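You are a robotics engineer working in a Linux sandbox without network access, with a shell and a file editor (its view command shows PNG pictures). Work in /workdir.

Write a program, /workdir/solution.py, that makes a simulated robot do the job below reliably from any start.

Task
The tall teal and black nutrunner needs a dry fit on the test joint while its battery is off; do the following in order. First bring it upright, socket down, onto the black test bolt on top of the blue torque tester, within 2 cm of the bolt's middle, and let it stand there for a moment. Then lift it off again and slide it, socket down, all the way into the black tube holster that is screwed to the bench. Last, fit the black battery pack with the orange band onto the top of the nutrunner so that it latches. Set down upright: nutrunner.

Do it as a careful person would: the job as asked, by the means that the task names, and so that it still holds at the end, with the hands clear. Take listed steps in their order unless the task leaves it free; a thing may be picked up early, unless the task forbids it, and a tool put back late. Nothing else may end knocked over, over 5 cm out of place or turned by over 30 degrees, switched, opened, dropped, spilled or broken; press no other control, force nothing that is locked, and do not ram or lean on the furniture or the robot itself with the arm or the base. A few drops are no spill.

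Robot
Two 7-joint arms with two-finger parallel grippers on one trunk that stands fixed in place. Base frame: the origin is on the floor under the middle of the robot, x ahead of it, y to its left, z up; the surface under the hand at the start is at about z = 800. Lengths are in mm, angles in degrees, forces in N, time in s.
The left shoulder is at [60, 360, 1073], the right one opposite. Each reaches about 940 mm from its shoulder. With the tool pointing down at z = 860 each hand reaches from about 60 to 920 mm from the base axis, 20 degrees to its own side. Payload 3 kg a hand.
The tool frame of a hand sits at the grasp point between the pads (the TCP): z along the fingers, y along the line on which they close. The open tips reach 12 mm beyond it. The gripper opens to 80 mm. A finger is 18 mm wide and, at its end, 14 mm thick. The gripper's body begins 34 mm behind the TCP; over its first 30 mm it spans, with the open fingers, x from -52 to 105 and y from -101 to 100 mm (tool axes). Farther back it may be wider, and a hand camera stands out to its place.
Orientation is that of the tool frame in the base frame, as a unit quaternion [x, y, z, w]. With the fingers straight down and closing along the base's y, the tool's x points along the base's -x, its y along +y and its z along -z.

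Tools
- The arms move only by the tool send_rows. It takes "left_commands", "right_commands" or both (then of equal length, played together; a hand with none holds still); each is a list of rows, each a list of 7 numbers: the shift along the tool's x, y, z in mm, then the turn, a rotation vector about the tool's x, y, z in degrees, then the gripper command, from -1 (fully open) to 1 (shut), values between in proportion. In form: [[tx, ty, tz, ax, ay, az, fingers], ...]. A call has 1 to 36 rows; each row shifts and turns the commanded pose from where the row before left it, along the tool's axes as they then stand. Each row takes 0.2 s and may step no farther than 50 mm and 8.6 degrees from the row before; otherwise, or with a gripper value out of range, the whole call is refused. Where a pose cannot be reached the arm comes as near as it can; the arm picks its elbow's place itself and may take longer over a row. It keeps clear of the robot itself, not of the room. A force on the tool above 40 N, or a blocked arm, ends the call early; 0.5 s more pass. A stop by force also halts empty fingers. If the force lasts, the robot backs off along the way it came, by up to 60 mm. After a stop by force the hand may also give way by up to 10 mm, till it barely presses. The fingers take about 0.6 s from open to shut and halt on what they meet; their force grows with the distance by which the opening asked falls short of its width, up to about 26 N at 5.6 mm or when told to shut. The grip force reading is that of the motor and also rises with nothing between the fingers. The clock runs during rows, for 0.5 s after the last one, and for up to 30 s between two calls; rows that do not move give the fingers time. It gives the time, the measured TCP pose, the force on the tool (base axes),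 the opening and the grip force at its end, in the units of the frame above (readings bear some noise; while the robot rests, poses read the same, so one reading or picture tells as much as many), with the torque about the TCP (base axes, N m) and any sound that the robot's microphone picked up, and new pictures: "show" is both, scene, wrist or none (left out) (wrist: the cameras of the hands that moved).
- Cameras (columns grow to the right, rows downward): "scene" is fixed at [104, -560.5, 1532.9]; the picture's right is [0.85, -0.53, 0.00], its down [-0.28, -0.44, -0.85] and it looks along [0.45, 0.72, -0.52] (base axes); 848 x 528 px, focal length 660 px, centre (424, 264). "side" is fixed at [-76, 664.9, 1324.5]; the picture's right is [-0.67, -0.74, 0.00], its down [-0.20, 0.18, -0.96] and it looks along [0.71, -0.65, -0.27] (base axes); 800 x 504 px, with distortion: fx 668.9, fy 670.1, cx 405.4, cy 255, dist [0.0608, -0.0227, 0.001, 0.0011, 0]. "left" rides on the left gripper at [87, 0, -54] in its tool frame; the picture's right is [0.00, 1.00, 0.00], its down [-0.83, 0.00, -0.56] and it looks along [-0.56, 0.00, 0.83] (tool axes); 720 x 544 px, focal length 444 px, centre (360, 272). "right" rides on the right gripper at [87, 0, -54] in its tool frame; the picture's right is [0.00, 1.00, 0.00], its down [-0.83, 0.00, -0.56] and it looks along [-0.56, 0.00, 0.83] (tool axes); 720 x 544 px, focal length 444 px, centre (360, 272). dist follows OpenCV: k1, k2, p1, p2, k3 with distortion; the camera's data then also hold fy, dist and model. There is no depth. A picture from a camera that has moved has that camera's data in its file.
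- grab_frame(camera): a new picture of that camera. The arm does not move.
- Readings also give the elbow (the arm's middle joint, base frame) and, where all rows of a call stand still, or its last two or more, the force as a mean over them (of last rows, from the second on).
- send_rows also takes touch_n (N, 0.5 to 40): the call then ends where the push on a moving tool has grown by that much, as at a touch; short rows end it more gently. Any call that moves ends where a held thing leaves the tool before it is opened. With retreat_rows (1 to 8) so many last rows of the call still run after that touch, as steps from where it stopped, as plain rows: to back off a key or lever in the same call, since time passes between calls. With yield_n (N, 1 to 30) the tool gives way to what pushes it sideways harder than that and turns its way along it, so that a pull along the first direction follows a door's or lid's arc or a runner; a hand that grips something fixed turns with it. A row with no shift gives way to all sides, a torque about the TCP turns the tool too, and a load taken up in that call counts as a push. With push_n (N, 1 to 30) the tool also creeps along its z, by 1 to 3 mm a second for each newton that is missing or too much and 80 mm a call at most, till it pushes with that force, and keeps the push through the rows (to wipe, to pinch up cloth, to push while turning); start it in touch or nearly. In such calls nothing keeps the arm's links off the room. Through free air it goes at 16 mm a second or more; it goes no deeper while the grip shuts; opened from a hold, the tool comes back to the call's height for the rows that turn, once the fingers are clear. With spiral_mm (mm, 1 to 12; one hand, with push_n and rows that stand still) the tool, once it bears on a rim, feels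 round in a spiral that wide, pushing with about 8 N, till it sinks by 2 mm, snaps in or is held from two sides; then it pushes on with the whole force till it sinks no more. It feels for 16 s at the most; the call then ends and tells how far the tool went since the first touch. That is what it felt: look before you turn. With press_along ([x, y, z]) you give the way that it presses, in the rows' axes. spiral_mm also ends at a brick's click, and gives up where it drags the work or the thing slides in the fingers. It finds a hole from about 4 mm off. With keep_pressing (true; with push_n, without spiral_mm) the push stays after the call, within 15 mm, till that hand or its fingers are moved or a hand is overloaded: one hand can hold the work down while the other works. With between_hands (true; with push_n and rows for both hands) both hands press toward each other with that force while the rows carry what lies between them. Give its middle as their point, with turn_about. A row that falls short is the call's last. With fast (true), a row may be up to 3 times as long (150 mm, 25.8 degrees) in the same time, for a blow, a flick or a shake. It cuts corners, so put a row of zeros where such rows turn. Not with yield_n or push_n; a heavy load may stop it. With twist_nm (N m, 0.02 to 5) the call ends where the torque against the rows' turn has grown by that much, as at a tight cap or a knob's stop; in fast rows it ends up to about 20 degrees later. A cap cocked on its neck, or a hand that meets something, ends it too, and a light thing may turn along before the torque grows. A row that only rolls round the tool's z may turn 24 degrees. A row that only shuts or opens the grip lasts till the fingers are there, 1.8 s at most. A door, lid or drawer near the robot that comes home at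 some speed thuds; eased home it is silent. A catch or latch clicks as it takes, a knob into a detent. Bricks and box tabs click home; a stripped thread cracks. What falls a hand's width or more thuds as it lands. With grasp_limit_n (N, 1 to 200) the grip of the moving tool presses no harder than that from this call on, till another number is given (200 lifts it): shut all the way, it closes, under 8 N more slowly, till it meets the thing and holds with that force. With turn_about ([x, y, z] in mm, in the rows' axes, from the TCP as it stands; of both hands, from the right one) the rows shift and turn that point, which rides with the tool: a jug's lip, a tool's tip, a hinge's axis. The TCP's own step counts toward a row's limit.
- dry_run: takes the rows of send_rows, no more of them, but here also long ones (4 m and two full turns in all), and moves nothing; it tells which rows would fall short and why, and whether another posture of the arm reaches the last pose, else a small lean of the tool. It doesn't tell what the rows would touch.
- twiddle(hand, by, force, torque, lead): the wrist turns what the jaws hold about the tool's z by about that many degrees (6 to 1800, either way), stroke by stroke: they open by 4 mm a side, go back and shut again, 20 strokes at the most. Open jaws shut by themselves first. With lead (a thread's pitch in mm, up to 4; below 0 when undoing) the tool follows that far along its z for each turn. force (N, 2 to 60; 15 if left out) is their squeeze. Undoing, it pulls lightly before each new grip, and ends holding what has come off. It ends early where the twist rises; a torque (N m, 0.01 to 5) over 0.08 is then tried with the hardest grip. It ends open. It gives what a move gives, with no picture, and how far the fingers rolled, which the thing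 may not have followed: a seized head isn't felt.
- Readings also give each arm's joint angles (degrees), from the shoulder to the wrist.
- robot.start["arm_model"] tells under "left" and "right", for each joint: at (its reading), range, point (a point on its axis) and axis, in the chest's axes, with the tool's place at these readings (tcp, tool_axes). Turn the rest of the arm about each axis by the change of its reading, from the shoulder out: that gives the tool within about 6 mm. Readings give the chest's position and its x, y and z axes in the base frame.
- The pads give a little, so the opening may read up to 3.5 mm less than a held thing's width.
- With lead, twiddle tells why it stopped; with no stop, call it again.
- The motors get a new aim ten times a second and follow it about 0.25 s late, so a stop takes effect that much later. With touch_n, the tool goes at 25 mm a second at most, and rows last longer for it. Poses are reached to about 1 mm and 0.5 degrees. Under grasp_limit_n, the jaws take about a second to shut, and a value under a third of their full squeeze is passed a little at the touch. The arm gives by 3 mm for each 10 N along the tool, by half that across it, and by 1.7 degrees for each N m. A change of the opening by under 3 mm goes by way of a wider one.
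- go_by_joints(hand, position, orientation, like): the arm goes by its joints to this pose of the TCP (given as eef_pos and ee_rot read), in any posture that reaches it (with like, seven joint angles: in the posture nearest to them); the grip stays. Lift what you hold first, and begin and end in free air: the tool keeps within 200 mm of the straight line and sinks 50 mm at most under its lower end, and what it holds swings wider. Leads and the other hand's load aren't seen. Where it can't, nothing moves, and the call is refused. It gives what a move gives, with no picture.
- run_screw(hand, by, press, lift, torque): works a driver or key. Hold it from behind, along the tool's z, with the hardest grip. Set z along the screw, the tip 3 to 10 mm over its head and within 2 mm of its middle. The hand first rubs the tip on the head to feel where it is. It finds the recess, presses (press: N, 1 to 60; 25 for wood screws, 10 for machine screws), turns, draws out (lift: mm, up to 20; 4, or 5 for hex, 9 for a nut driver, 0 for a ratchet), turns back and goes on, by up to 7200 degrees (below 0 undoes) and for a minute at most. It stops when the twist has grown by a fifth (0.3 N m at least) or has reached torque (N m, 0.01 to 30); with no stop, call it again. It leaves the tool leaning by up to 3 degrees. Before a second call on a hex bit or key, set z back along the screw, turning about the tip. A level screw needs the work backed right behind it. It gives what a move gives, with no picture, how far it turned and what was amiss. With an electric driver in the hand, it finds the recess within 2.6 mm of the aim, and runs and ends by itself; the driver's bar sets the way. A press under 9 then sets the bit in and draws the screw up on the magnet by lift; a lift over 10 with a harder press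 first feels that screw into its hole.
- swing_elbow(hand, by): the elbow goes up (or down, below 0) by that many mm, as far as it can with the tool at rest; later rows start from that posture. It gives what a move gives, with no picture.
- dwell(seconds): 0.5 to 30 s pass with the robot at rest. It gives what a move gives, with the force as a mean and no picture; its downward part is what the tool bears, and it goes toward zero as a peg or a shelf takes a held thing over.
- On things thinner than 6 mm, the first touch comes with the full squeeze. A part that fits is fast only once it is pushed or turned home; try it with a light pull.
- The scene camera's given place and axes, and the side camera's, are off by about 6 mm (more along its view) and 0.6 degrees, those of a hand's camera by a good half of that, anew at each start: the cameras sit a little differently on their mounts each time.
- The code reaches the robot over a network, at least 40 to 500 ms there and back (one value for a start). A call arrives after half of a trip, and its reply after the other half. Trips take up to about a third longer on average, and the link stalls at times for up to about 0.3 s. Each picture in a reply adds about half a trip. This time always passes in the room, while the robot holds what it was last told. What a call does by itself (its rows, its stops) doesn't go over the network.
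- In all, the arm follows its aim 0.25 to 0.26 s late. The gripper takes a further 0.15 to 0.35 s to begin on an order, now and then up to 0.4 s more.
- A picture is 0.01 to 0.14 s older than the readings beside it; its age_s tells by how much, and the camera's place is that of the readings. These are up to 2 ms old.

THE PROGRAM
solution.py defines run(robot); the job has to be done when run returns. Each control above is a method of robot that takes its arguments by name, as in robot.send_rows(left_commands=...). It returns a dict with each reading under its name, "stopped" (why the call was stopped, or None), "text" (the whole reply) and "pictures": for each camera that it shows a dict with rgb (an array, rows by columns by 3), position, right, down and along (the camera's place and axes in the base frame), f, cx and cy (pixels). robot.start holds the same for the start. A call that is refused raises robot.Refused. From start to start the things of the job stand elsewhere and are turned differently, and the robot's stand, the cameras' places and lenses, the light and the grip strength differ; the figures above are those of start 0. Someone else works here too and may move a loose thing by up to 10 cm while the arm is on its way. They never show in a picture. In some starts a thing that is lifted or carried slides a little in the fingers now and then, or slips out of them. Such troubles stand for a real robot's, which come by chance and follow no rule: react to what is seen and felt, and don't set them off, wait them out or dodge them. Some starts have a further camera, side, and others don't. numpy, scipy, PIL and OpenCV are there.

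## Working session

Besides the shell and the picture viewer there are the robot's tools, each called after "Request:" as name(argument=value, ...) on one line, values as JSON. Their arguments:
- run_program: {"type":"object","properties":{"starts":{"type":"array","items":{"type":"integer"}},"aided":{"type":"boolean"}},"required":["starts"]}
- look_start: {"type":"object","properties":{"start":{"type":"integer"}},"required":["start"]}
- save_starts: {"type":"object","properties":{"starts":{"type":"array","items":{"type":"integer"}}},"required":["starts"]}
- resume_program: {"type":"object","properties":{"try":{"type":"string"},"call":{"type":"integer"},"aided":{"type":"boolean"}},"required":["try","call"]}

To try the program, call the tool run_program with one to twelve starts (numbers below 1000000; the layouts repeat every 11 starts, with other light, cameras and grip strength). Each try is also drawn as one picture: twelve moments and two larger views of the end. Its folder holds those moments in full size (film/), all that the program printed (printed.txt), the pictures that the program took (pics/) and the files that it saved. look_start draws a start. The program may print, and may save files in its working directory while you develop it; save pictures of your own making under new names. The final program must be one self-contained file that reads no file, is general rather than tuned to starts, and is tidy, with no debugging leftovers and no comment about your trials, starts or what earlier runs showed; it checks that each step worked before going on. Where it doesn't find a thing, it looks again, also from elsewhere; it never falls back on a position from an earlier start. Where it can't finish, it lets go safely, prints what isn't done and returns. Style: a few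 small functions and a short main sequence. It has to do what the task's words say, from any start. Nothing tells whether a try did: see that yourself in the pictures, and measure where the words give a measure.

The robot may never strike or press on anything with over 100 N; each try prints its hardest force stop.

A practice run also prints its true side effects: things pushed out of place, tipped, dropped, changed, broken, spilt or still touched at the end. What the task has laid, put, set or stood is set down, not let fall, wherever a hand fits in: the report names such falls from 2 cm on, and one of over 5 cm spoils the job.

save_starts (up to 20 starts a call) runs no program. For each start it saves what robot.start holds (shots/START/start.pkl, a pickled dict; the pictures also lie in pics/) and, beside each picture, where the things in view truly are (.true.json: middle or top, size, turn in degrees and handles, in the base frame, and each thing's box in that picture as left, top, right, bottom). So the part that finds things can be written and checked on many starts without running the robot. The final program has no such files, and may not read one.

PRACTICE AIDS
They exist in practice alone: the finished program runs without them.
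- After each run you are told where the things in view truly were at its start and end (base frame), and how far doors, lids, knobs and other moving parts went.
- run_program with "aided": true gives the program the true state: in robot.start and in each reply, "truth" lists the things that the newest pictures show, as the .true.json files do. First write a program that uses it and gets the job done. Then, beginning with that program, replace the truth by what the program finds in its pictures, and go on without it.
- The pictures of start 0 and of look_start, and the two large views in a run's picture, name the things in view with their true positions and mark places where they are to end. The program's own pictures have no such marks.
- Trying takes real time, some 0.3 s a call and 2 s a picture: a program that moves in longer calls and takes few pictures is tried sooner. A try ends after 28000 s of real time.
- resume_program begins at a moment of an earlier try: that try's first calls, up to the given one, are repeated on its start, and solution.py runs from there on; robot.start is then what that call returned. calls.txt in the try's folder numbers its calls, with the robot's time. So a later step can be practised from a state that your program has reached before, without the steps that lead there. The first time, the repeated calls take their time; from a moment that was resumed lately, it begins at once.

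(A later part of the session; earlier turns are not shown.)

```bash
cd /workdir; cat dev/motion.py; cat dev/tail.py; cat dev/build.sh; cat dev/ed.py
```

```text
# ---------------------------------------------------------------- the arm

class Trouble(Exception):
    """A step has not worked."""


def path(start, goal, step):
    """Poses from start to goal, long steps eased at both ends; the wrist turns the way that its range allows."""
    swing = wrap(goal.yaw, heading(goal.p) - 45) - wrap(start.yaw, heading(start.p) - 45)
    rest = Rotation.from_matrix(start.R.T @ turn("Z", -swing) @ goal.R).as_rotvec(degrees=True)
    length = max(np.linalg.norm(goal.p - start.p) / step, (abs(swing) + np.linalg.norm(rest)) / 8.2)
    ramp = [0.15, 0.4, 0.7] if step > 5 else []
    shares = np.cumsum([*ramp, *[1] * max(int(length + 1 - 2 * sum(ramp)), 1), *ramp[::-1]])
    return [Pose(start.p + s * (goal.p - start.p), turn("Z", s * swing) @ start.R @ spin(s * rest))
            for s in shares / shares[-1]]


class Arm:
    """One arm, the mount of its camera, and the thing it holds with that thing's pose in the hand.

    With a station, a pose on the other arm's load, the hand goes along with that load.
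    """

    def __init__(self, robot, name):
        self.robot, self.name, self.reply = robot, name, robot.start
        self.grip, self.mount = -1.0, Pose()
        self.other = self.station = self.thing = self.held = None
        self.snapped = False

    def read(self, key):
        return np.array(self.reply[f"{self.name}_{key}"], float)

    @property
    def tool(self):
        return Pose(self.read("eef_pos"), Rotation.from_quat(self.read("ee_rot")).as_matrix())

    @property
    def load(self):
        return self.tool * self.held

    def finger(self, side):
        return self.tool((FINGER + Y * self.read("finger_gap") / 2) * (1, side, 1))

    def rows(self, way, rests):
        """The commands that lead the hand through some poses and then let it rest."""
        poses = [self.tool] + [pose + -overreach(pose, self.name) for pose in way]
        steps = [a.inverse() * b for a, b in zip(poses, poses[1:])] + [Pose()] * rests
        rows = [np.r_[s.p, Rotation.from_matrix(s.R).as_rotvec(degrees=True), self.grip].tolist() for s in steps]
        return {f"{self.name}_commands": rows}

    def send(self, way, rests, **options):
        commands = self.rows(way, rests)
        if way and self.thing and self.other.station:
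            commands |= self.other.rows([pose * self.held * self.other.station for pose in way], rests)
        try:
            self.reply = self.other.reply = self.robot.send_rows(**commands, **options)
        except self.robot.Refused as refusal:
            raise Trouble(f"a move was refused ({refusal})") from None
        self.snapped |= "heard: snap" in self.reply["text"]
        if self.thing and self.read("finger_gap") < 20:
            lost, self.thing = self.thing, None
            raise Trouble(f"the {lost.name} slipped out of the {self.name} hand")

    def move(self, goal, step=40.0, **options):
        """Go straight to a pose; False if a touch that the options ask for ended the move."""
        way = path(self.tool, goal, step)
        if len(way) > 34:
            return self.move(way[len(way) // 2], step, **options) and self.move(goal, step, **options)
        self.send(way, 2, **options)
        if "out of reach" in self.reply["text"] or self.reply["stopped"] and not options:
            raise Trouble(f"the {self.name} hand did not get where it was sent")
        return not self.reply["stopped"]

    def shift(self, by, step=25.0, **options):
        return self.move(self.tool + by, step, **options)

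    def carry(self, goal, step=25.0, **options):
        return self.move(goal * self.held.inverse(), step, **options)

    def wait(self, rows, **options):
        self.send([], rows, **options)

    def force(self):
        self.wait(4)
        return self.read("mean force")

    def part(self, gap):
        self.grip = max(1 - gap / 40, -1)
        self.wait(4)

    def hold(self, thing, pose):
        """Shut the fingers on a thing; whether they met it."""
        self.grip = 1
        self.wait(5, grasp_limit_n=200)
        if self.read("finger_gap") > 35:
            self.thing, self.held = thing, self.tool.inverse() * pose
        return bool(self.thing)

    def open(self, gap):
        """Ease the squeeze off first, so that the pads do not flick what they held."""
        for force in (12, 5, 2):
            self.wait(3, grasp_limit_n=force)
        self.thing = None
        self.part(self.read("finger_gap") + 4.5)
        self.part(gap)

    def look(self):
        self.wait(1, show="wrist")
        view = View(self.reply["pictures"][self.name], self.mount, self.tool)
        for finger in [self.finger(-1), self.finger(1)] + [self.other.finger(1)] * bool(self.station or self.other.station):
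            view.hide(finger)
        return view


# ---------------------------------------------------------------- finding things

def lookouts(arm):
    """Views over the bench, from one place after another."""
    for lookout in LOOKOUTS:
        arm.move(pointing_down(*lookout))
        yield arm.look()


def find(arm, *things):
    """Look over the bench for one of the things; returns it and its pose."""
    for view in lookouts(arm):
        if found := search(view, *things):
            return found
    raise Trouble(f"the {things[0].name} is not to be seen")


def look_round(arm, places):
    """find the torque tester and the holster"""
    arm.other.move(pointing_down(PARKING, 0))
    fixtures, views = [TESTER, HOLSTER], []
    for view in lookouts(arm):
        views.append(view)
        for thing in (NUTRUNNER, *fixtures):
            if thing.name not in places and (found := search(view, thing)):
                places[thing.name] = found[1]
        if all(thing.name in places for thing in fixtures):
            break
    else:
        raise Trouble("the tester or the holster is not to be seen")
    poses = [places.pop(thing.name) for thing in fixtures]
    for offset, yaw, lean in SIDES:
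        arm.move(pointing_down((poses[0].p + poses[1].p) / 2 + offset, yaw, lean))
        views.append(arm.look())
    if NUTRUNNER.name in places:
        for view, part in product(views, NUTRUNNER.parts):
            view.hide(places[NUTRUNNER.name](part.points * (1.15, 1.15, 1)))
    poses, mount = fit(views, fixtures, poses, LEVEL, MOUNT)
    for thing, pose in zip(fixtures, poses):
        DEBUG('cal', thing.name, pose, np.array([100 * support(view, thing, pose) for view in views]).round())
        if sum(support(view, thing, pose) > 0.7 for view in views) < 2:
            raise Trouble(f"the views of the {thing.name} do not agree")
        places[thing.name] = pose
    arm.mount = arm.mount * mount


def look_near(view, hand, thing, pose):
    """Measure a thing at a hand's fingers, where it may have swung or slid from a pose."""
    scored = []
    for swing, drop, pivot in product((0, -4, 4, -9, 9, -15, 15), (0, 7, 14, 21), (hand.p, pose.p)):
        guess = Pose(pivot, spin(swing * hand.R[:, 1])) * (pose + -pivot) + -drop * Z
        (seen,), _ = fit([view], [thing], [guess], IN_HAND)
        scored.append((support(view, thing, seen), seen))
        if scored[-1][0] > 0.78:
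            break
    share, seen = max(scored, key=lambda s: s[0])
    DEBUG('near', share, len(scored), seen, (hand.inverse() * seen).p)
    if share < 0.5:
        raise Trouble(f"the {thing.name} is not to be seen at the fingers")
    return seen


def look_at_load(arm):
    """Measure how the held thing sits in the fingers; returns how far its foot has shifted there."""
    left = arm if arm.name == "left" else arm.other
    before, seen = arm.held, look_near(left.look(), arm.tool, arm.thing, arm.load)
    arm.held = arm.tool.inverse() * seen
    return np.linalg.norm(arm.held.p - before.p)


def see_at(arm, thing, home):
    """Measure a thing that has been let go at home."""
    pose = look_near(arm.look(), arm.tool, thing, home)
    if np.linalg.norm(pose.p - home.p) > 8:
        raise Trouble(f"the {thing.name} is not where it was put")
    return pose


# ---------------------------------------------------------------- handling

def rise(arm):
    arm.move(arm.tool.at_height(max(arm.tool.p[2], TRAVEL)), 25)


def grasps(thing, pose, places):
    """The grasps on a thing that the hand reaches from above, the best first.

    Good ones keep clear of the holster and what stands in it, are high up the thing if the bench
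    there is bare, and have the hand upright.
    """
    post = places[HOLSTER.name](np.linspace(0 * Z, (295 if NUTRUNNER.name in places else 75) * Z))
    rated = []
    for grasp, gap in thing.grasps:
        hand = pose * grasp
        room = np.linalg.norm((abs(hand.inverse()(post) - (26, 0, -170)) - (79, 101, 136)).clip(0), axis=1).min()
        bare = places[TESTER.name].inverse()(hand.p)[1] < -105
        merit = min(room, 40) + bare * grasp.p[2] / 10 + hand.tilt / 10 - abs(wrap(hand.yaw - heading(hand.p) + 20)) / 180
        if hand.tilt > 130 and not overreach(hand).any():
            rated.append((merit, grasp, gap))
    return [choice[1:] for choice in sorted(rated, key=lambda choice: -choice[0])]


def reach_for(arm, thing, pose, grasp, gap):
    """Come down round a thing in stages, aiming anew at each, and shut the fingers; whether they hold it."""
    arm.move((pose * grasp).at_height(TRAVEL))
    if thing is not NUTRUNNER:
        arm.move(pose * grasp + 220 * Z, 6, touch_n=3)
    for height in (55, 0) if thing is NUTRUNNER else (150, 80, 0):
        found = refind(arm.look(), thing, pose)
        if not found:
            raise Trouble(f"the {thing.name} is not where it was seen")
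        pose = found[1]
        if not height:
            arm.part(gap)
        for goal in (pose * grasp).at_height(arm.tool.p[2]), pose * grasp + height * Z:
            if not arm.move(goal, 6, touch_n=3):
                return False
    return arm.hold(thing, pose)


def take_hold(arm, places, thing, pose):
    """Grip a thing by the first grasp that the hand has room for."""
    for grasp, gap in grasps(thing, pose, places):
        if reach_for(arm, thing, pose, grasp, gap):
            return
        arm.part(gap)
        rise(arm)
    raise Trouble(f"the {thing.name} could not be grasped")


def let_go(arm, gap=80):
    """Give the held thing's weight to what is under it, and open gently."""
    for _ in range(6):
        if arm.force()[2] > -2:
            break
        arm.shift(-0.8 * Z, 1)
    arm.open(gap)


def swing_upright(arm):
    """Lift the lying nutrunner by its head with a lighter squeeze, so that it swings socket down."""
    arm.wait(3, grasp_limit_n=20)
    arm.move(arm.tool.at_height(BENCH + 290), 10)
    arm.hold(NUTRUNNER, Pose(arm.tool.p, spin(-68 * arm.tool.R[:, 1])) * (arm.load + -arm.tool.p))
    look_at_load(arm)


def put_down(arm, places):
    """Set the held thing down on the bare bench, upright if the grasp allows it."""
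    spot = places[TESTER.name](FREE_SPOT)
    if arm.thing is FALLEN:
        hand = pointing_down(spot + 90 * Z, -90)
    elif arm.thing is TIPPED:  # The hand cannot lie level this low; the battery rocks the last few degrees by itself.
        hand = pointing_down(spot + 70 * Z, -90, -55)
    else:
        hand = upright(spot + 25 * Z, CARRY_YAW if arm.other.station else -60 - arm.held.inverse().yaw) * arm.held.inverse()
    for pose in (arm.tool.at_height(hand.p[2] + 90), hand + 90 * Z, hand):
        arm.move(pose, 25)
    if arm.thing is NUTRUNNER:
        bring(arm, upright(arm.load.p, arm.load.yaw))
    arm.shift(-80 * Z, 2.5, touch_n=3)
    let_go(arm)
    arm.shift(-70 * arm.tool.R[:, 2], 8)
    rise(arm)


def take(arm, places, thing, fallen):
    """Grip a thing; if it has fallen over, stand it up first."""
    for _ in range(5):
        form, pose = (thing, places.pop(thing.name)) if thing.name in places else find(arm, thing, fallen)
        take_hold(arm, places, form, pose)
        if form is thing:
            return
        if form is FALLEN and arm.held.inverse().p[2] > 240:
            swing_upright(arm)
        put_down(arm, places)
    raise Trouble(f"the {thing.name} will not stand up")


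def bring(arm, goal):
    """Carry the held thing to a pose, making up for any shift in the fingers."""
    arm.carry(goal)
    for _ in range(3):
        shifted = look_at_load(arm)
        arm.carry(goal)
        if shifted < 1.5:
            return


def lower_into(arm, home, clearance):
    """Lower the nutrunner to home; where it catches on an edge, lift it and try just beside."""
    for offset in PROBES:
        bring(arm, home + (*offset, clearance))
        arm.shift(-(clearance + 6) * Z, 1.5, touch_n=4)
        DEBUG('probe', arm.load.p - home.p)
        if arm.load.p[2] < home.p[2] + 3:
            return
    raise Trouble("the nutrunner's socket does not go in")


# ---------------------------------------------------------------- the job

def post_guard(arm):
    """Turn the gripped nutrunner where it stands, and put the other hand's fingers loosely under its head."""
    guard = arm.other
    if abs(wrap(arm.load.yaw - CARRY_YAW)) > 5:
        arm.carry(upright(arm.load.p, CARRY_YAW))
    look_at_load(arm)
    collar = arm.load * COLLAR
    for pose in (collar * Pose(-160 * Z) + 20 * Z, collar * Pose(-60 * Z)):
        guard.move(pose, 25)
    guard.station = COLLAR
    guard.move(collar, 8)
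    guard.part(46)


def withdraw(guard):
    guard.station = None
    guard.part(80)
    guard.shift(-150 * guard.tool.R[:, 2], 15)
    guard.move(pointing_down(PARKING, 0), 25)


def catch(arm, places):
    """Shut the guard's fingers on the nutrunner that has dropped into them, and stand it on the bench."""
    guard = arm.other
    if guard.hold(NUTRUNNER, guard.tool * COLLAR.inverse() + -25 * Z):
        guard.station, arm.station = None, HEAD_GRASP + 60 * Z
        try:
            arm.shift(25 * Z, 8)
            arm.part(80)
            look_at_load(guard)
            put_down(guard, places)
        finally:
            guard.station, arm.station = COLLAR, None


def stands_free(arm, home):
    """Let the nutrunner go between the guard's loose fingers; take hold again if it leans on them."""
    arm.other.part(58)
    let_go(arm, 74)
    pose = see_at(arm, NUTRUNNER, home)
    if pose.tilt > 0.7:
        arm.shift(arm.tool.R[:, 0] * (arm.tool.inverse() * pose)(HEAD_GRASP.p)[0], 3)
        arm.hold(NUTRUNNER, pose)
    return not arm.thing


def stand_on_bolt(arm, home):
    """Seat the nutrunner on the bolt, anew till it stands there by itself."""
    for _ in range(6):
        lower_into(arm, home, 12)
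        if stands_free(arm, home):
            return
        look_at_load(arm)
        arm.carry(Pose(arm.load.p, home.R), 3)
        arm.other.part(46)
        arm.shift(20 * Z, 8)
    raise Trouble("the nutrunner will not stand on the bolt")


def dry_fit(arm, places):
    """stand the nutrunner on the test bolt"""
    home = upright(places[TESTER.name](ON_BOLT * Z), CARRY_YAW)
    take(arm, places, NUTRUNNER, FALLEN)
    post_guard(arm)
    rise(arm)
    bring(arm, home + 45 * Z)
    stand_on_bolt(arm, home)
    withdraw(arm.other)
    rise(arm)
    arm.robot.dwell(seconds=3)
    places[NUTRUNNER.name] = see_at(arm, NUTRUNNER, home)


def slide_home(arm, home):
    """Feel the nutrunner's wider shaft into the tube and push it down to the bottom."""
    for _ in range(6):
        arm.wait(10, push_n=4, spiral_mm=4, press_along=(-Z @ arm.tool.R).tolist())
        look_at_load(arm)
        DEBUG('probe', arm.load.p - home.p)
        if arm.load.p[2] < home.p[2] + 4:
            return
        arm.carry(home.at_height(arm.load.p[2] + 3), 3)
    raise Trouble("the nutrunner does not go all the way into the holster")


def holster(arm, places):
    """slide the nutrunner into the holster"""
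    home = upright(places[HOLSTER.name](IN_HOLSTER * Z), CARRY_YAW)
    take(arm, places, NUTRUNNER, FALLEN)
    post_guard(arm)
    rise(arm)
    look_at_load(arm)
    bring(arm, home * Pose((0, -50, 92)))
    lower_into(arm, home + 44 * Z, 44)
    withdraw(arm.other)
    slide_home(arm, home)
    let_go(arm)
    rise(arm)
    places[NUTRUNNER.name] = see_at(arm, NUTRUNNER, home)


def contacts_reversed(view, pose):
    """Whether the battery's gold contacts are on its -y end, going by the end that faces the camera."""
    end = 31 * np.sign(pose.inverse()(view.camera.p)[1])
    r, g, b = sample(view.soft, view.project(pose(list(product(range(-16, 17), [end], range(2, 8)))))[None])[0].T
    DEBUG('gold', np.percentile((r - b) / (g + 0.15), 80), end)
    return (np.percentile((r - b) / (g + 0.15), 80) > 0.12) == (end < 0)


def latch(arm, seat):
    """Set the battery on the head and slide it against the contact plate till it snaps in or holds against a pull."""
    arm.snapped = False
    for side in (0, 0, 1.5, -1.5):
        bring(arm, seat * Pose((side, -16, 22)))
        for push, force in ((-30 * Z, 2), (30 * seat.R[:, 1], 5), (-6 * Z, 5)):
            arm.shift(push, 1.5, touch_n=force)
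            if arm.snapped:
                return
        arm.shift(10 * Z, 3)
        if arm.force()[2] < -8:
            return arm.shift(-15 * Z, 1.5, touch_n=4)
    raise Trouble("the battery does not latch")


def fit_battery(arm, places):
    """latch the battery onto the nutrunner"""
    take(arm, places, BATTERY, TIPPED)
    arm.shift(25 * Z, 8)
    look_at_load(arm)
    if contacts_reversed(arm.look(), arm.load):
        arm.held = arm.held * upright(0 * Z, 180)
    seat = places[NUTRUNNER.name] * Pose(280 * Z)
    before = seat * Pose((0, -165, 30))
    height = BENCH + 70 if seat.inverse()(arm.load.p)[1] < -150 else before.p[2]
    for pose in (arm.load.at_height(height), before.at_height(height), before):
        arm.carry(pose)
    look_at_load(arm)
    latch(arm, seat)
    let_go(arm)
    rise(arm)
    see_at(arm, BATTERY, seat)
    arm.shift((-150, 0, 60))


def clear_hand(arm, places):
    """Set down whatever is held, open the fingers and lift the hand clear."""
    with suppress(Trouble):
        if arm.thing:
            put_down(arm, places)
        elif arm.other.station:
            catch(arm, places)
    with suppress(Trouble):
        if arm.other.station:
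            withdraw(arm.other)
    with suppress(Trouble):
        if arm.thing:
            arm.shift((BENCH - arm.load.p[2] - 10) * Z, 3, touch_n=3)
            let_go(arm)
    with suppress(Trouble):
        arm.part(80)
        rise(arm)


def achieve(step, arm, places):
    """Do a step, beginning it anew after any trouble; whether it is done."""
    for _ in range(6):
        try:
            step(arm, places)
            return True
        except Trouble as trouble:
            print(f"Trouble: {trouble}.")
        clear_hand(arm, places)
    return False


def run(robot):
    arm, guard, places = Arm(robot, "left"), Arm(robot, "right"), {}
    arm.other, guard.other = guard, arm
    steps = [look_round, dry_fit, holster, fit_battery]
    while steps and achieve(steps[0], arm, places):
        steps.pop(0)
    for step in steps:
        print(f"Not done: {step.__doc__}.")


# ================= development only
import pickle as _pk, traceback as _tb, inspect as _in
np.set_printoptions(precision=1, suppress=True, linewidth=200)
TMAX = 900
def _fmt(a):
    if hasattr(a, 'tilt'): return f'{a.p} yaw {wrap(a.yaw):.1f} tilt {a.tilt:.1f}'
    if isinstance(a, (float, np.floating)): return f'{a:.2f}'
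    return str(a)
def DEBUG(*a): print('     ', *map(_fmt, a))
_send, _look, _run, _n = Arm.send, Arm.look, run, [0, 0]
def _where(): return '/'.join(f.function for f in _in.stack()[::-1] if f.filename.endswith('solution.py') and not f.function.startswith(('_', 'run', '<')))
def _s(s, way, rests, **o):
    if s.reply['time_s'] > TMAX: raise SystemError('dev time limit')
    try: _send(s, way, rests, **o)
    finally: _log(s, o)
def _log(s, o):
    r, n = s.reply, s.name
    extra = [l.replace('the force on the tool changed by as much as was asked; the commanded pose now lies on the row\'s line, as far along as the tool got', 'touch')[:400] for l in r['text'].split('\n') if l and not l.startswith(('left_', 'right_', 'chest', 'time_s', 'left joints', 'right joints', 'pic', 'Pic'))]
    if 'show' not in o or r['stopped'] or 'heard' in r['text']:
        print('t', r['time_s'], _where(), s.tool.p, f'yaw {wrap(s.tool.yaw):.0f} el {r[n + "_elbow"][2]:.0f}', 'F', np.array(r.get(n + '_mean force', r[n + '_contact_force'])), 'M', r[n + '_moment'], 'gap', r[n + '_finger_gap'], r[n + '_grasp_force'], 'STOP' if r['stopped'] else '', extra or '', f"| other F {s.other.read('contact_force')} gap {s.other.read('finger_gap')}" if s.other.station else '')
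def _l(s):
    v = _look(s); r = s.reply
    pic = dict(r['pictures'][s.name]); pic.update(truth=r.get('truth'), tcp=s.tool.p, quat=s.read('ee_rot'), gap=s.read('finger_gap'), mount=(s.mount.p, s.mount.R), held=(s.held.p, s.held.R) if s.thing else None, where=_where(), clear=np.packbits(v.clear))
    pic['rgb'] = cv2.imencode('.png', pic['rgb'])[1].ravel()
    _pk.dump(pic, open(f'shot_{_n[0]:03d}.pkl', 'wb'))
    print('   LOOK', _n[0], 't', r['time_s'], _where(), *[f"| {t['name'][:3]} {t['centre']} {t['yaw']} {t['tilt']}" for t in r.get('truth') or [] if t['name'] in ('cordless nutrunner', 'battery pack')]); _n[0] += 1
    return v
Arm.send, Arm.look = _s, _l
def run(robot):
    res = 'RETURNED'
    try: _run(robot)
    except Exception as e: print(_tb.format_exc()); res = 'CRASH ' + repr(e)
    print(' ' * 3000, res)
cd /workdir; cat dev/vision.py dev/motion.py dev/tail.py > solution.py
if [ -n "$1" ]; then echo "SALT, ALL_VIEWS, CHOICE = 0, 0, range(8); $1" >> solution.py; cat dev/inject.py >> solution.py; fi
python -c "import solution"
def sub(f, *pairs):
    s = open(f).read()
    for a, b in zip(pairs[::2], pairs[1::2]):
        if isinstance(a, tuple):
            i = s.index(a[0]); j = s.index(a[1], i); s = s[:i] + b + s[j:]
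        else:
            assert s.count(a) == 1, (s.count(a), a); s = s.replace(a, b)
    open(f, 'w').write(s)
V, M, T = '/workdir/dev/vision.py', '/workdir/dev/motion.py', '/workdir/dev/tail.py'
```

```bash
cd /workdir; cat dev/ik.py; cat dev/brief.py; cat dev/lg.sh; cat dev/inject.py; cat dev/x6.py; ls runs | tail -20; df -h /workdir | tail -1
```

```text
exec(open('/workdir/dev/vt.py').read())
from scipy.optimize import least_squares
AM=pickle.load(open('/workdir/shots/0/start.pkl','rb'))['arm_model']
def fk(q,side):
    m=AM[side]; T=Pose(); P=[]
    for a,a0,p,ax in zip(q,m['at'],m['point'],m['axis']):
        P.append(T(p)+1073*Z); T=T*Pose(p,spin((a-a0)*np.array(ax)))*Pose(-np.array(p))
    return T*Pose(m['tcp'],Rotation.from_matrix(np.array(m['tool_axes']).T).as_matrix())+1073*Z,np.array(P)
def ik(goal,side,q0,w=.02):
    lo,hi=np.array(AM[side]['range']).T
    def f(q):
        T,P=fk(q,side); d=T.inverse()*goal
        return np.r_[d.p,4*Rotation.from_matrix(d.R).as_rotvec(degrees=True),w*q[2],.002*(q-q0)]
    r=least_squares(f,np.clip(q0,lo+1,hi-1),bounds=(lo,hi),max_nfev=60); return r.x,np.linalg.norm(r.fun[:6])
if __name__=='__main__':
  q0=np.array([20,33,11,93,123,47,-142.]); print(fmt(fk(q0,'right')[0]))
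  np.set_printoptions(precision=0)
  for p in ((418,140),(606,155),(357,190),(489,30),(399,296),(490,-26),(450,-23),(542,344),(380,-90),(350,400),(750,75),(770,255),(720,170),(465,95)):
    h=bearing(np.subtract(p,(60,-360)))
    for rel in (25,):
        c=pointing_down((*p,990),h+rel,90)
        print(p,round(h+rel),*[f'{q} {e:.0f}' for q,e in (ik(g,'right',q0) for g in (c*Pose(-130*Z),c,c+110*Z))])
  for g in (pointing_down(PARKING,0),pointing_down((620,-400,1100),40,90),pointing_down((600,-450,1130),20,60),pointing_down((520,-450,1130),20,45)): print(ik(g,'right',q0))
import sys,glob,re
for d in sorted(glob.glob(f'/workdir/runs/{sys.argv[1]}*'),key=lambda d:int(d.split('start')[1])):
    L=open(d+'/printed.txt').read().split('\n'); T=[l.split()[1] for l in L if l.startswith('t ')]
    out=[]; look=''; t=''
    for l in L:
        if l.startswith('t '): t=l.split()[1].split('.')[0]
        if 'LOOK' in l: look=l.split()[1]; where=l
        if l.startswith('INJECT'): out.append('INJ '+l.split('achieve/')[1][:22])
        elif l.startswith(('Trouble','Not done')) and 'injected' not in l: out.append(f'[{t}s #{look}] '+l.replace('Trouble: the ','').replace('nutrunner','N')[:48])
        elif 'left the tool' in l: out.append('SLIP '+l.split()[2][8:35])
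        elif 'reach_for/hold' in l: out.append('hold'+l.split('gap')[1].split()[0][:2])
        elif 'swing_upright/hold' in l: out.append('swing')
        elif 'put_down/let_go/open/part' in l and out[-1]!='down': out.append('down')
        elif 'heard: snap' in l: out.append('SNAP')
        elif 'blocked' in l or 'above 40' in l: out.append(f'BLOCK{t}')
        elif 'reach_for/move' in l and 'STOP' in l: out.append(f'touch{t}')
        elif ' probe ' in l: out.append('p'+str(round(float(l.strip(' ]').split()[-1]))))
    print('==',d.split('/')[-1],[l.strip() for l in L if l.strip()][-1][:150],T[-1:],' '.join(out)[:int(sys.argv[2]) if sys.argv[2:] else 600])
# lg.sh RUN T0 T1 [width]
awk -v a=$2 -v b=$3 '/^t /{t=$2} /LOOK/{t=$4} t>=a&&t<=b' /workdir/runs/$1/printed.txt | sed -E 's/achieve\///; s/ el [0-9]+//; s/ M \[[^]]*\]//; s/ \| bat.*//; s/  +/ /g; s/\[ /[/g; s/; the commanded pose is now the measured one//; s/out of reach, approached as far as the arm can/OOR/; s/[a-z_]+\/([a-z_]+\/[a-z_]+\/[a-z_]+ )/\1/' | cut -c1-${4:-300}

# ================= injected drops (development only)
_send2, _st = Arm.send, {}
PLANS = [('dry_fit/take/pick_up/shift', 1), ('holster/take/pick_up/shift', 1), ('dry_fit/bring/carry', .6), ('holster/bring/carry', .5),
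         ('dry_fit/rise', 1), ('holster/rise', 1), ('fit_battery/latch/bring', .7), ('dry_fit/bring/carry', 1)]
def _inj(s, steps, grip, **o):
    if 'rng' not in _st:
        _st['rng'] = np.random.default_rng(int(s.robot.start['pictures']['left']['rgb'].sum()) + SALT)
        _st['plan'] = PLANS[CHOICE[_st['rng'].integers(len(CHOICE))]]
    if s.thing and _st['plan'] and _st['plan'][0] in _where():
        share, _st['plan'] = _st['plan'][1], None
        print('INJECT', _where())
        _send2(s, steps[:int(share * len(steps))], grip, **o)
        a = _st['rng'].uniform(0, 6.28); n = 1 if s.thing is NUTRUNNER else 6
        _send2(s, [[0, 0, 0, 6 * np.cos(a), 6 * np.sin(a), 0]] * n + [[0] * 6] * 2, grip)
        s.robot.send_rows(left_commands=[[0, 0, 0, 0, 0, 0, -1]] * 2 + [[0, 0, -15, 0, 0, 0, -1]] * 2 + [[0, 0, 0, -6 * np.cos(a), -6 * np.sin(a), 0, -1]] * n)
        thing, s.thing = s.thing, None; s.grip = -1
        if ALL_VIEWS: rise(s); list(lookouts(s))
        raise Trouble('injected drop')
    _send2(s, steps, grip, **o)
Arm.send = _inj

def dry(a, *poses):
    P = [a.tool]
    for g in poses:
        q = path(P[-1], g, 40); P += q[3:-1:3] + [q[-1]]
    steps = [x.inverse() * y for x, y in zip(P, P[1:])]
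    rows = [[*map(float, np.r_[s.p, Rotation.from_matrix(s.R).as_rotvec(degrees=True)]), -1.0] for s in steps]
    try: return len(rows), a.robot.dry_run(**{a.name + "_commands": rows})["text"].replace('\n', ' ')[:200]
    except Exception as e: return repr(e)

def run(robot):
    a, g = Arm(robot, "left"), Arm(robot, "right"); a.grip = 1
    collar = pointing_down((700, 124, 855 + 175), 70, 90)
    for pose in [collar * Pose(-200 * Z) + 30 * Z, collar * Pose(-60 * Z)]:
        g.move(pose, 25); print(g.read("joint angles"))
    g.move(collar, 5, touch_n=3)
    for k in range(6):
        if not g.shift(10 * Z, 2, touch_n=2): break
    print(g.read("joint angles"))
    g.wait(1, show="both")
031_start1
031_start10
031_start3
031_start6
032_start6
033_start3
034_start11
034_start12
034_start13
034_start14
034_start15
034_start16
034_start17
034_start18
035_start6
036_start1
037_start1
038_start15
038_start3
038_start6
/dev/vda        252G  3.5G   78G   5% /
```

```bash
cd /workdir; sh dev/lg.sh 038_start3 0 400 170 | head -150
```

```text
t 3.4 look_round/move [429.5 -480.7 1129.6] yaw 0 F [-0. -0.1 -0.1] gap 79.8 0.1 
t 6.6 look_round/lookouts/move [419.6 140.5 1390.5] yaw 0 F [-0.3 -0.3 0.2] gap 80.1 0.0 
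 LOOK 0 t 7.3 look_round/lookouts | cor [489.0, 30.0, 940.0] 113.0 0
 fit nutrunner 0.98 0.76 [489.4 28.8 797.9] yaw 113.6 tilt 0.0
 fit torque tester 0.93 0.72 [750.6 75.3 801.8] yaw -89.8 tilt 0.0
 fit holster 1.00 0.88 [771.3 220.6 800.1] yaw 90.2 tilt 0.0
t 23.0 look_round/move [650.5 166.3 1165.4] yaw -15 F [-0.2 0.2 0. ] gap 80.1 0.1 
 LOOK 1 t 23.8 look_round | cor [489.0, 30.0, 940.0] 113.0 0
t 27.6 look_round/move [751.9 252.6 1162.4] yaw -90 F [0.2 0.1 0.1] gap 80.1 0.1 
 LOOK 2 t 28.4 look_round | cor [489.0, 30.0, 940.0] 113.0 0
t 34.1 look_round/move [665. 14.1 1154.6] yaw 55 F [0.2 -0.3 0.1] gap 80.1 0.0 
 LOOK 3 t 34.9 look_round | cor [489.0, 30.0, 940.0] 113.0 0
 cal torque tester [750.4 74.9 800.6] yaw -90.0 tilt 0.0 [93. 85. 97. 91.]
 cal holster [770.3 219.9 800.7] yaw 90.0 tilt 0.0 [100. 100. 99. 99.]
t 40.7 dry_fit/take/reach_for/move/move [574.9 20.7 1162.6] yaw -100 F [-0.1 0.3 0. ] gap 80.1 0.0 
t 46.0 dry_fit/take/reach_for/move/move [486.4 29.3 1170.2] yaw 114 F [-0.1 0. 0.1] gap 80.1 0.0 
 LOOK 4 t 46.8 take/take_hold/reach_for | cor [489.0, 30.0, 940.0] 113.0 0
 fit nutrunner 0.86 0.64 [488.9 30. 800.3] yaw 113.6 tilt 0.0
t 49.4 dry_fit/take_hold/reach_for/move [490. 28.3 1170.5] yaw 114 F [-0.2 -0.2 -0.1] gap 80.1 0.1 
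t 53.1 dry_fit/take_hold/reach_for/move [488.4 30. 1114.7] yaw 113 F [-0.3 -0.2 -0.2] gap 80.1 0.0 
 LOOK 5 t 53.9 take/take_hold/reach_for | cor [489.0, 30.0, 940.0] 113.0 0
 fit nutrunner 0.85 0.63 [489. 29.6 800.4] yaw 113.5 tilt 0.0
t 55.5 dry_fit/take/reach_for/part/wait [488.4 30. 1114.7] yaw 113 F [-0.1 -0.1 -0.2] gap 80.1 0.1 
t 57.9 dry_fit/take_hold/reach_for/move [487.6 28.6 1114.6] yaw 113 F [-0.4 0.1 0. ] gap 80.1 0.1 
t 61.7 dry_fit/take_hold/reach_for/move [488. 29.3 1059.8] yaw 113 F [-0.2 0.2 0.2] gap 80.1 0.1 
t 63.6 dry_fit/take/reach_for/hold/wait [488.2 29.4 1060. ] yaw 113 F [0.3 0.2 0.1] gap 62.0 30.0 
t 71.6 post_guard/carry/move [490.4 29.7 1059.7] yaw -25 F [0.5 0.4 -0.1] gap 62.0 29.9 
 LOOK 6 t 73.1 dry_fit/post_guard/look_at_load | cor [489.0, 29.0, 940.0] -25.0 1
 near 0.91 1 [487.8 27.9 800.4] yaw -25.0 tilt 0.6 [27.3 -0. 258. ]
t 79.0 dry_fit/post_guard/move [422.1 -115.4 1011.9] yaw 65 F [-0.2 -0.1 -0.1] gap 79.8 0.1 
t 81.5 dry_fit/post_guard/move [463.3 -24.1 992.4] yaw 65 F [-0.1 0.4 -0.1] gap 79.8 0.1 
t 84.7 dry_fit/post_guard/move [490.7 27.9 990.2] yaw 65 F [0.2 -0.2 0.1] gap 79.8 0.1 
t 86.5 post_guard/part/wait [490.8 27.9 990.2] yaw 65 F [-0.1 0.1 0.1] gap 46.2 0.1 
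t 89.8 dry_fit/rise/move [490.1 30.7 1169.3] yaw -25 F [-0.1 -0.2 -8.3] gap 62.0 30.2 | other F [-0.1 -0.9 -0.3] gap 46.2
t 93.1 bring/carry/move [723.8 71.1 1162.1] yaw -25 F [1. 1.2 -2.5] gap 0.1 23.9 STOP ['stopped in row 14 (left hand): the held thing left the tool'] | other F [0.1 0.5 0
Trouble: the nutrunner slipped out of the left hand.
t 95.0 catch/hold/wait [722.8 68. 1087.5] yaw 65 F [-0.2 -0.3 0. ] gap 46.9 29.7 
t 97.4 catch/shift/move [721.8 70. 1187.1] yaw -25 F [0.1 0.1 -0.1] gap 0.1 23.5 
t 99.6 catch/part/wait [721.8 70. 1187.1] yaw -25 F [-0.1 -0.1 -0.1] gap 79.5 0.1 
 LOOK 7 t 100.4 clear_hand/catch/look_at_load | cor [723.0, 70.0, 992.0] -31.0 1
 near 0.78 5 [721.6 68.1 852.8] yaw -30.7 tilt 1.1 [234.7 -0.2 -0.2]
t 103.0 catch/put_down/move [723.4 67.9 1151.6] yaw 65 F [0.2 0.3 -8.2] gap 46.6 29.0 | other F [-0.1 -0.5 -0.5] gap 79.5
t 106.0 catch/put_down/move [563.6 90.8 1149.2] yaw 71 F [0.2 0.1 -8.8] gap 46.6 29.1 | other F [0.6 -0.7 -0.1] gap 79.5
t 108.5 catch/put_down/move [563.7 92.4 1059.6] yaw 71 F [0.1 -0.1 -8.3] gap 46.6 29.0 | other F [0.6 -0.3 0.5] gap 79.5
t 110.9 clear_hand/catch/bring/carry/move [562.3 92.7 1059.9] yaw 71 F [0. 0.1 -8.6] gap 46.6 29.6 | other F [-0.6 0.5 -0.6] gap 79.5
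 LOOK 8 t 111.7 clear_hand/put_down/bring/look_at_load | cor [564.0, 97.0, 965.0] -26.0 0
 near 0.84 1 [564.4 97.1 824.9] yaw -25.3 tilt 0.3 [235.1 0.6 0.3]
t 114.2 clear_hand/catch/bring/carry/move [561.8 94. 1060.1] yaw 71 F [-0. 0.2 -9. ] gap 46.6 29.8 | other F [-0.6 -0.2 -0.3] gap 79.5
t 117.3 clear_hand/put_down/shift/move [562.2 94.1 1035.4] yaw 71 F [-0.1 0.7 -6.7] gap 46.6 29.2 STOP ['stopped in row 12 (right hand): touch'] | other F [0.2 -0.3 -0.6]
t 118.6 clear_hand/catch/let_go/force/wait [562.1 94.1 1035.4] yaw 71 F [0.2 0.2 -5.5] gap 46.6 29.1 | other F [-0.2 -0.7 -0.2] gap 79.5
t 119.8 clear_hand/catch/let_go/shift/move [561.7 93.6 1035.4] yaw 71 F [0.4 0.3 -4.8] gap 46.6 29.1 | other F [0.4 -0.1 0.3] gap 79.5
t 121.2 clear_hand/catch/let_go/force/wait [561.5 93.5 1035.6] yaw 71 F [-0. 0.4 -1.6] gap 46.6 29.7 | other F [-0.8 0.1 -0.7] gap 79.5
t 122.4 clear_hand/catch/let_go/open/wait [561.9 93.5 1035.6] yaw 71 F [0.4 0.2 -0.6] gap 46.9 12.7 | other F [0.1 -0.2 0.1] gap 79.5
t 123.5 clear_hand/catch/let_go/open/wait [561.9 93.5 1035.6] yaw 71 F [0.1 0.3 -2.7] gap 46.9 6.5 | other F [0.3 0.8 -0.2] gap 79.5
t 124.7 clear_hand/catch/let_go/open/wait [562. 93.5 1035.6] yaw 71 F [0.1 0.1 -4.8] gap 47.3 2.9 | other F [-0.1 -0.3 0.2] gap 79.5
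t 127.0 clear_hand/catch/put_down/open/part/wait [561.5 93.2 1035. ] yaw 71 F [0.1 0.1 -0.5] gap 50.9 0.0 | other F [0.1 0.2 -1.2] gap 79.5
t 128.8 clear_hand/catch/put_down/open/part/wait [561.5 93.2 1035. ] yaw 71 F [0.2 -0.1 -0. ] gap 80.3 0.1 | other F [-0.4 -0.2 0.3] gap 79.5
t 132.3 clear_hand/put_down/shift/move [538.8 27.7 1033. ] yaw 71 F [-0.1 -0. -0.4] gap 80.3 0.0 | other F [-0.5 0. -0.5] gap 79.5
t 135.1 clear_hand/put_down/rise/move [539.2 28.3 1173.5] yaw 71 F [-0.5 0.3 -0. ] gap 80.3 0.1 | other F [0.6 -0.6 -0.5] gap 79.5
t 136.5 withdraw/part/wait [539.2 28.2 1173.4] yaw 71 F [0. 0.2 -0.3] gap 80.3 0.1 
t 140.3 withdraw/shift/move [490.4 -114. 1168.7] yaw 71 F [0.2 -0.4 0.1] gap 80.3 0.0 
t 146.1 clear_hand/withdraw/move [430.2 -479.7 1131.9] yaw -0 F [-0.1 -0. -0.1] gap 80.3 0.1 
t 147.4 clear_hand/part/wait [563. 97.2 1119.6] yaw -25 F [-0.1 -0.1 -0.1] gap 79.5 0.1 
t 149.8 clear_hand/rise/move [562.3 97.1 1169.9] yaw -25 F [-0.3 -0.1 -0.2] gap 79.5 0.1 
t 153.0 dry_fit/find/lookouts/move [419.4 141.9 1390.8] yaw 0 F [0.1 -0.1 -0.2] gap 79.5 0.0 
 LOOK 9 t 153.8 take/find/lookouts | cor [564.0, 98.0, 940.0] -25.0 0
 fit nutrunner 0.86 0.62 [564.8 98.2 799.7] yaw -25.8 tilt 0.0
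t 178.9 dry_fit/take_hold/reach_for/move [565.6 96. 1170.4] yaw -26 F [-0.1 0.1 -0.1] gap 79.5 0.1 
 LOOK 10 t 179.7 take/take_hold/reach_for | cor [564.0, 98.0, 940.0] -25.0 0
 fit nutrunner 0.87 0.60 [563.9 98.2 800.6] yaw -25.1 tilt 0.0
t 182.2 dry_fit/take_hold/reach_for/move [565.6 100.2 1169.2] yaw -25 F [-0.2 -0.1 -0. ] gap 79.5 0.0 
t 186.0 dry_fit/take_hold/reach_for/move [563.1 100. 1116.5] yaw -25 F [0.1 0.2 -0.1] gap 79.5 0.0 
 LOOK 11 t 186.8 take/take_hold/reach_for | cor [564.0, 98.0, 940.0] -25.0 0
 fit nutrunner 0.87 0.51 [563.8 98.4 800.2] yaw -25.0 tilt 0.0
t 188.3 dry_fit/take/reach_for/part/wait [563.1 100. 1116.6] yaw -25 F [-0.1 -0.1 0.1] gap 79.5 0.1 
t 190.7 dry_fit/take_hold/reach_for/move [564. 97.4 1115.3] yaw -25 F [0.1 0.3 0.3] gap 79.5 0.0 
t 194.5 dry_fit/take_hold/reach_for/move [564.7 101. 1061.9] yaw -25 F [-0.4 -0.1 0.2] gap 79.5 0.0 
t 196.5 dry_fit/take/reach_for/hold/wait [564.6 100.7 1062.1] yaw -25 F [-0.1 -0.3 -0.1] gap 61.9 30.4 
 LOOK 12 t 197.2 dry_fit/post_guard/look_at_load | cor [565.0, 100.0, 940.0] -25.0 0
 near 0.88 1 [563.8 98.4 800.4] yaw -24.8 tilt 0.6 [27. -2.6 260.3]
t 203.0 dry_fit/post_guard/move [494.9 -45.9 1012.7] yaw 65 F [0.6 0. -0. ] gap 80.3 0.0 
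t 205.6 dry_fit/post_guard/move [541.1 46.2 990.7] yaw 65 F [0.1 -0.1 -0.1] gap 80.3 0.1 
t 208.7 dry_fit/post_guard/move [564.2 100. 989.1] yaw 65 F [0.2 -0.2 -0. ] gap 80.3 0.0 
t 212.3 post_guard/part/wait [564.3 99.8 989. ] yaw 65 F [-0. 0.1 0. ] gap 47.0 0.1 
t 214.9 dry_fit/rise/move [566.1 102.4 1168.8] yaw -25 F [-0. -0. -8.2] gap 61.9 30.2 | other F [-0.2 0.6 0. ] gap 47.0
t 218.1 bring/carry/move [748.3 72.2 1161.6] yaw -25 F [-0.1 0.2 -8.6] gap 61.9 29.9 | other F [0.9 -0.5 0.3] gap 47.0
 LOOK 13 t 218.8 dry_fit/bring/look_at_load | cor [749.0, 71.0, 1040.0] -25.0 0
 near 0.85 1 [749.7 70.7 899.8] yaw -25.0 tilt 0.3 [26.6 -2.2 260.5]
t 221.3 bring/carry/move [749.7 75.6 1162.3] yaw -25 F [0. 0. -8.1] gap 61.9 29.6 | other F [-1.3 -0.3 -0.4] gap 47.0
t 223.7 dry_fit/stand_on_bolt/bring/carry/move [750. 75.6 1129.9] yaw -25 F [-0.2 0.1 -8.5] gap 61.9 30.5 | other F [1.2 0.2 -0.3] gap 47.0
 LOOK 14 t 224.5 dry_fit/lower_into/bring/look_at_load | cor [750.0, 76.0, 1008.0] -25.0 0
 near 0.78 56 [749.4 75.8 867.8] yaw -25.0 tilt 0.3 [27. -2.1 260.5]
t 228.5 dry_fit/stand_on_bolt/bring/carry/move [749.3 75.1 1128.6] yaw -25 F [-0.3 0.3 -8.5] gap 61.9 29.3 | other F [-0.5 -0.4 -0.2] gap 47.0
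t 230.5 dry_fit/lower_into/shift/move [749.4 75.1 1123. ] yaw -25 F [-0.4 -0.3 -8.3] gap 61.9 29.9 STOP ['stopped in row 7 (left hand): touch'] | other F [0.2 -0.1 -0.6] 
 probe [1.6 0.4 5.9]
t 232.8 dry_fit/stand_on_bolt/bring/carry/move [749.8 74. 1129.3] yaw -25 F [0.1 0. -8.4] gap 61.9 30.3 | other F [-0.2 -0.1 -0.5] gap 47.0
 LOOK 15 t 233.6 dry_fit/lower_into/bring/look_at_load | cor [751.0, 74.0, 1007.0] -25.0 0
 near 0.81 1 [751.9 74.5 867.4] yaw -25.0 tilt 0.3 [27.6 -2. 260.6]
t 236.1 dry_fit/stand_on_bolt/bring/carry/move [749.4 75.1 1129. ] yaw -25 F [0. 0.2 -8.4] gap 61.9 30.1 | other F [-0.3 -0.7 -0.3] gap 47.0
t 238.4 dry_fit/lower_into/shift/move [749.1 74.7 1123.1] yaw -25 F [-0.1 0. -6.9] gap 61.9 29.7 STOP ['stopped in row 8 (left hand): touch'] | other F [-0.6 0.3 -0.7] ga
 probe [-2.9 0.5 5.8]
t 240.7 dry_fit/stand_on_bolt/bring/carry/move [748.8 75.6 1127.3] yaw -25 F [-0.2 0.2 -8.4] gap 61.9 29.9 | other F [-0.2 0.7 0.7] gap 47.0
 LOOK 16 t 241.5 dry_fit/lower_into/bring/look_at_load | cor [750.0, 75.0, 1005.0] -25.0 0
 near 0.84 1 [750.5 75.7 865.7] yaw -24.9 tilt 0.2 [27.3 -1.8 260.3]
t 244.0 dry_fit/stand_on_bolt/bring/carry/move [749.6 74.2 1130. ] yaw -25 F [-0.2 0.3 -8.3] gap 61.9 29.8 | other F [0.5 0. 0. ] gap 47.0
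t 246.2 dry_fit/lower_into/shift/move [750.3 75. 1122.9] yaw -25 F [0.5 -0.3 -9. ] gap 61.9 29.5 STOP ['stopped in row 8 (left hand): touch'] | other F [-0.5 0.5 -0.3] ga
 probe [1.3 0.8 5.9]
t 248.6 dry_fit/stand_on_bolt/bring/carry/move [748.8 73.8 1128.7] yaw -25 F [0.1 0.1 -8. ] gap 61.9 29.4 | other F [0.8 0.1 0.7] gap 47.0
 LOOK 17 t 249.4 dry_fit/lower_into/bring/look_at_load | cor [750.0, 74.0, 1007.0] -26.0 0
 near 0.84 1 [750. 74.1 866.7] yaw -25.4 tilt 0.1 [27.9 -2. 260.6]
t 251.9 dry_fit/stand_on_bolt/bring/carry/move [749. 74.5 1129.8] yaw -25 F [-0.2 0.1 -8.7] gap 61.9 29.7 | other F [0.6 0. -0.1] gap 47.0
t 254.1 dry_fit/lower_into/shift/move [749.7 73.6 1122.9] yaw -25 F [-0.5 0.9 -8.1] gap 61.9 29.9 STOP ['stopped in row 8 (left hand): touch'] | other F [-0.3 -0.6 -0.2] 
 probe [-1.9 -2.2 5.6]
t 256.5 dry_fit/stand_on_bolt/bring/carry/move [750.6 76.4 1128.9] yaw -25 F [0.2 -0.4 -8.1] gap 61.9 29.9 | other F [0.8 0.5 -0.5] gap 47.0
 LOOK 18 t 257.3 dry_fit/lower_into/bring/look_at_load | cor [751.0, 76.0, 1007.0] -25.0 0
 near 0.79 1 [751.2 76.6 867.1] yaw -24.8 tilt 0.1 [27.8 -2.5 260.2]
t 259.8 dry_fit/stand_on_bolt/bring/carry/move [749.8 75.3 1129. ] yaw -25 F [0.1 -0.2 -8.7] gap 61.9 29.9 | other F [-0.2 -0.3 -0.4] gap 47.0
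t 262.8 dry_fit/lower_into/shift/move [751.6 75.3 1116.8] yaw -25 F [-0.5 -0.5 -7.1] gap 61.9 29.9 STOP ['stopped in row 12 (left hand): touch'] | other F [0.6 0. 0. ] ga
 probe [0.5 -0.6 -0.2]
t 264.3 dry_fit/stands_free/part/wait [750.5 74.9 1042.5] yaw 65 F [-0. 0.2 -0. ] gap 58.0 0.1 
t 265.7 dry_fit/stand_on_bolt/let_go/force/wait [752. 75.1 1116.9] yaw -25 F [-0.9 -0.8 -8.5] gap 61.9 29.6 | other F [0.6 -0.3 -0.6] gap 58.0
t 266.9 dry_fit/stand_on_bolt/let_go/shift/move [751.5 75.6 1116.9] yaw -25 F [-0.8 -1.1 -6.9] gap 61.9 29.8 | other F [-0.3 0.5 0.1] gap 58.0
t 268.2 dry_fit/stand_on_bolt/let_go/force/wait [751.4 75.6 1116.9] yaw -25 F [-0.7 -0.9 -6.4] gap 61.9 29.6 | other F [0.4 -0.3 -0.5] gap 58.0
t 269.4 dry_fit/stand_on_bolt/let_go/shift/move [751.3 75.2 1116.8] yaw -25 F [-0.8 -0.7 -4.2] gap 61.9 29.7 | other F [-0.6 0. 0.3] gap 58.0
t 270.8 dry_fit/stand_on_bolt/let_go/force/wait [751.3 75.2 1116.8] yaw -25 F [-0.7 -1. -3.4] gap 61.9 30.0 | other F [0.5 0.6 0. ] gap 58.0
t 272.0 dry_fit/stand_on_bolt/let_go/shift/move [750.8 75. 1116.9] yaw -25 F [-0.8 -0.9 -0.8] gap 61.9 29.8 | other F [-0.5 0.2 -0.3] gap 58.0
t 273.3 dry_fit/stand_on_bolt/let_go/force/wait [750.8 75. 1116.9] yaw -25 F [-0.9 -0.9 -0.1] gap 61.9 29.7 | other F [-0.7 0. 0.3] gap 58.0
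t 274.5 dry_fit/stand_on_bolt/let_go/open/wait [750.8 75.2 1116.9] yaw -25 F [-1.1 -0.8 -0.1] gap 62.1 12.3 | other F [-0.2 0.2 -0.4] gap 58.0
t 275.7 dry_fit/stand_on_bolt/let_go/open/wait [750.6 75.1 1116.9] yaw -25 F [-0.6 -0.5 0.3] gap 62.1 6.4 | other F [0. 0.6 -0.7] gap 58.0
t 277.4 dry_fit/stand_on_bolt/let_go/open/wait [751. 75. 1117.1] yaw -25 F [-0.4 -0.7 0.1] gap 62.1 3.3 | other F [0.1 -0.2 0. ] gap 58.0
t 280.0 dry_fit/stand_on_bolt/stands_free/open/part/wait [751.1 74.8 1117.4] yaw -25 F [-0.1 0.1 -0.3] gap 66.2 0.0 | other F [-0.6 0.4 0.3] gap 58.0
t 281.6 dry_fit/stand_on_bolt/stands_free/open/part/wait [751.1 74.8 1117.4] yaw -25 F [-0.1 0.1 -0.2] gap 74.3 0.0 | other F [0.6 -0.2 -0.2] gap 58.0
 LOOK 19 t 282.3 stand_on_bolt/stands_free/see_at | cor [751.0, 75.0, 995.0] -24.0 0
 near 0.81 1 [749.9 75. 855.5] yaw -24.0 tilt 0.2 [29.6 -5.1 260.2]
t 284.2 withdraw/part/wait [751.6 75.5 1044.6] yaw 65 F [-0. 0.2 0.1] gap 79.6 0.0 
t 288.0 withdraw/shift/move [688.8 -59.7 1046.3] yaw 65 F [-0.3 -0.2 -0.2] gap 79.6 0.0 
t 293.8 dry_fit/withdraw/move [428.3 -481.5 1127.5] yaw 0 F [0.1 0. 0.2] gap 79.6 0.0 
t 296.1 dry_fit/rise/move [750. 75.7 1166.6] yaw -25 F [0.1 0.2 -0. ] gap 74.3 0.0 
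 LOOK 20 t 300.5 dry_fit/see_at | cor [751.0, 75.0, 995.0] -24.0 0
 near 0.82 1 [750.6 74.9 855.2] yaw -24.0 tilt 0.1 [32.9 -6.1 309.6]
t 303.0 holster/take_hold/reach_for/move [751.8 76.2 1170.8] yaw -24 F [-0.2 0. 0. ] gap 74.3 0.1 
 LOOK 21 t 303.8 take/take_hold/reach_for | cor [751.0, 75.0, 995.0] -24.0 0
 fit nutrunner 0.81 0.47 [750.3 74.6 855.2] yaw -23.8 tilt 0.1
t 306.4 holster/take_hold/reach_for/move [751.3 75.6 1170.5] yaw -24 F [0.2 0.2 0.2] gap 74.3 0.0 
t 308.7 holster/take_hold/reach_for/move [751. 76.1 1169.6] yaw -24 F [0. -0.1 0. ] gap 74.3 0.2 
 LOOK 22 t 309.5 take/take_hold/reach_for | cor [751.0, 75.0, 995.0] -24.0 0
 fit nutrunner 0.82 0.47 [750.5 74.8 855.1] yaw -23.8 tilt 0.1
t 311.5 holster/take/reach_for/part/wait [751.1 76.6 1169.5] yaw -24 F [0.2 -0.3 0.1] gap 79.9 0.1 
t 313.8 holster/take_hold/reach_for/move [750.7 76.4 1170.4] yaw -24 F [-0.1 0.1 0.1] gap 79.9 0.2 
t 317.6 holster/take_hold/reach_for/move [751.9 74.7 1114.5] yaw -24 F [0.1 0. -0. ] gap 79.9 0.0 
```

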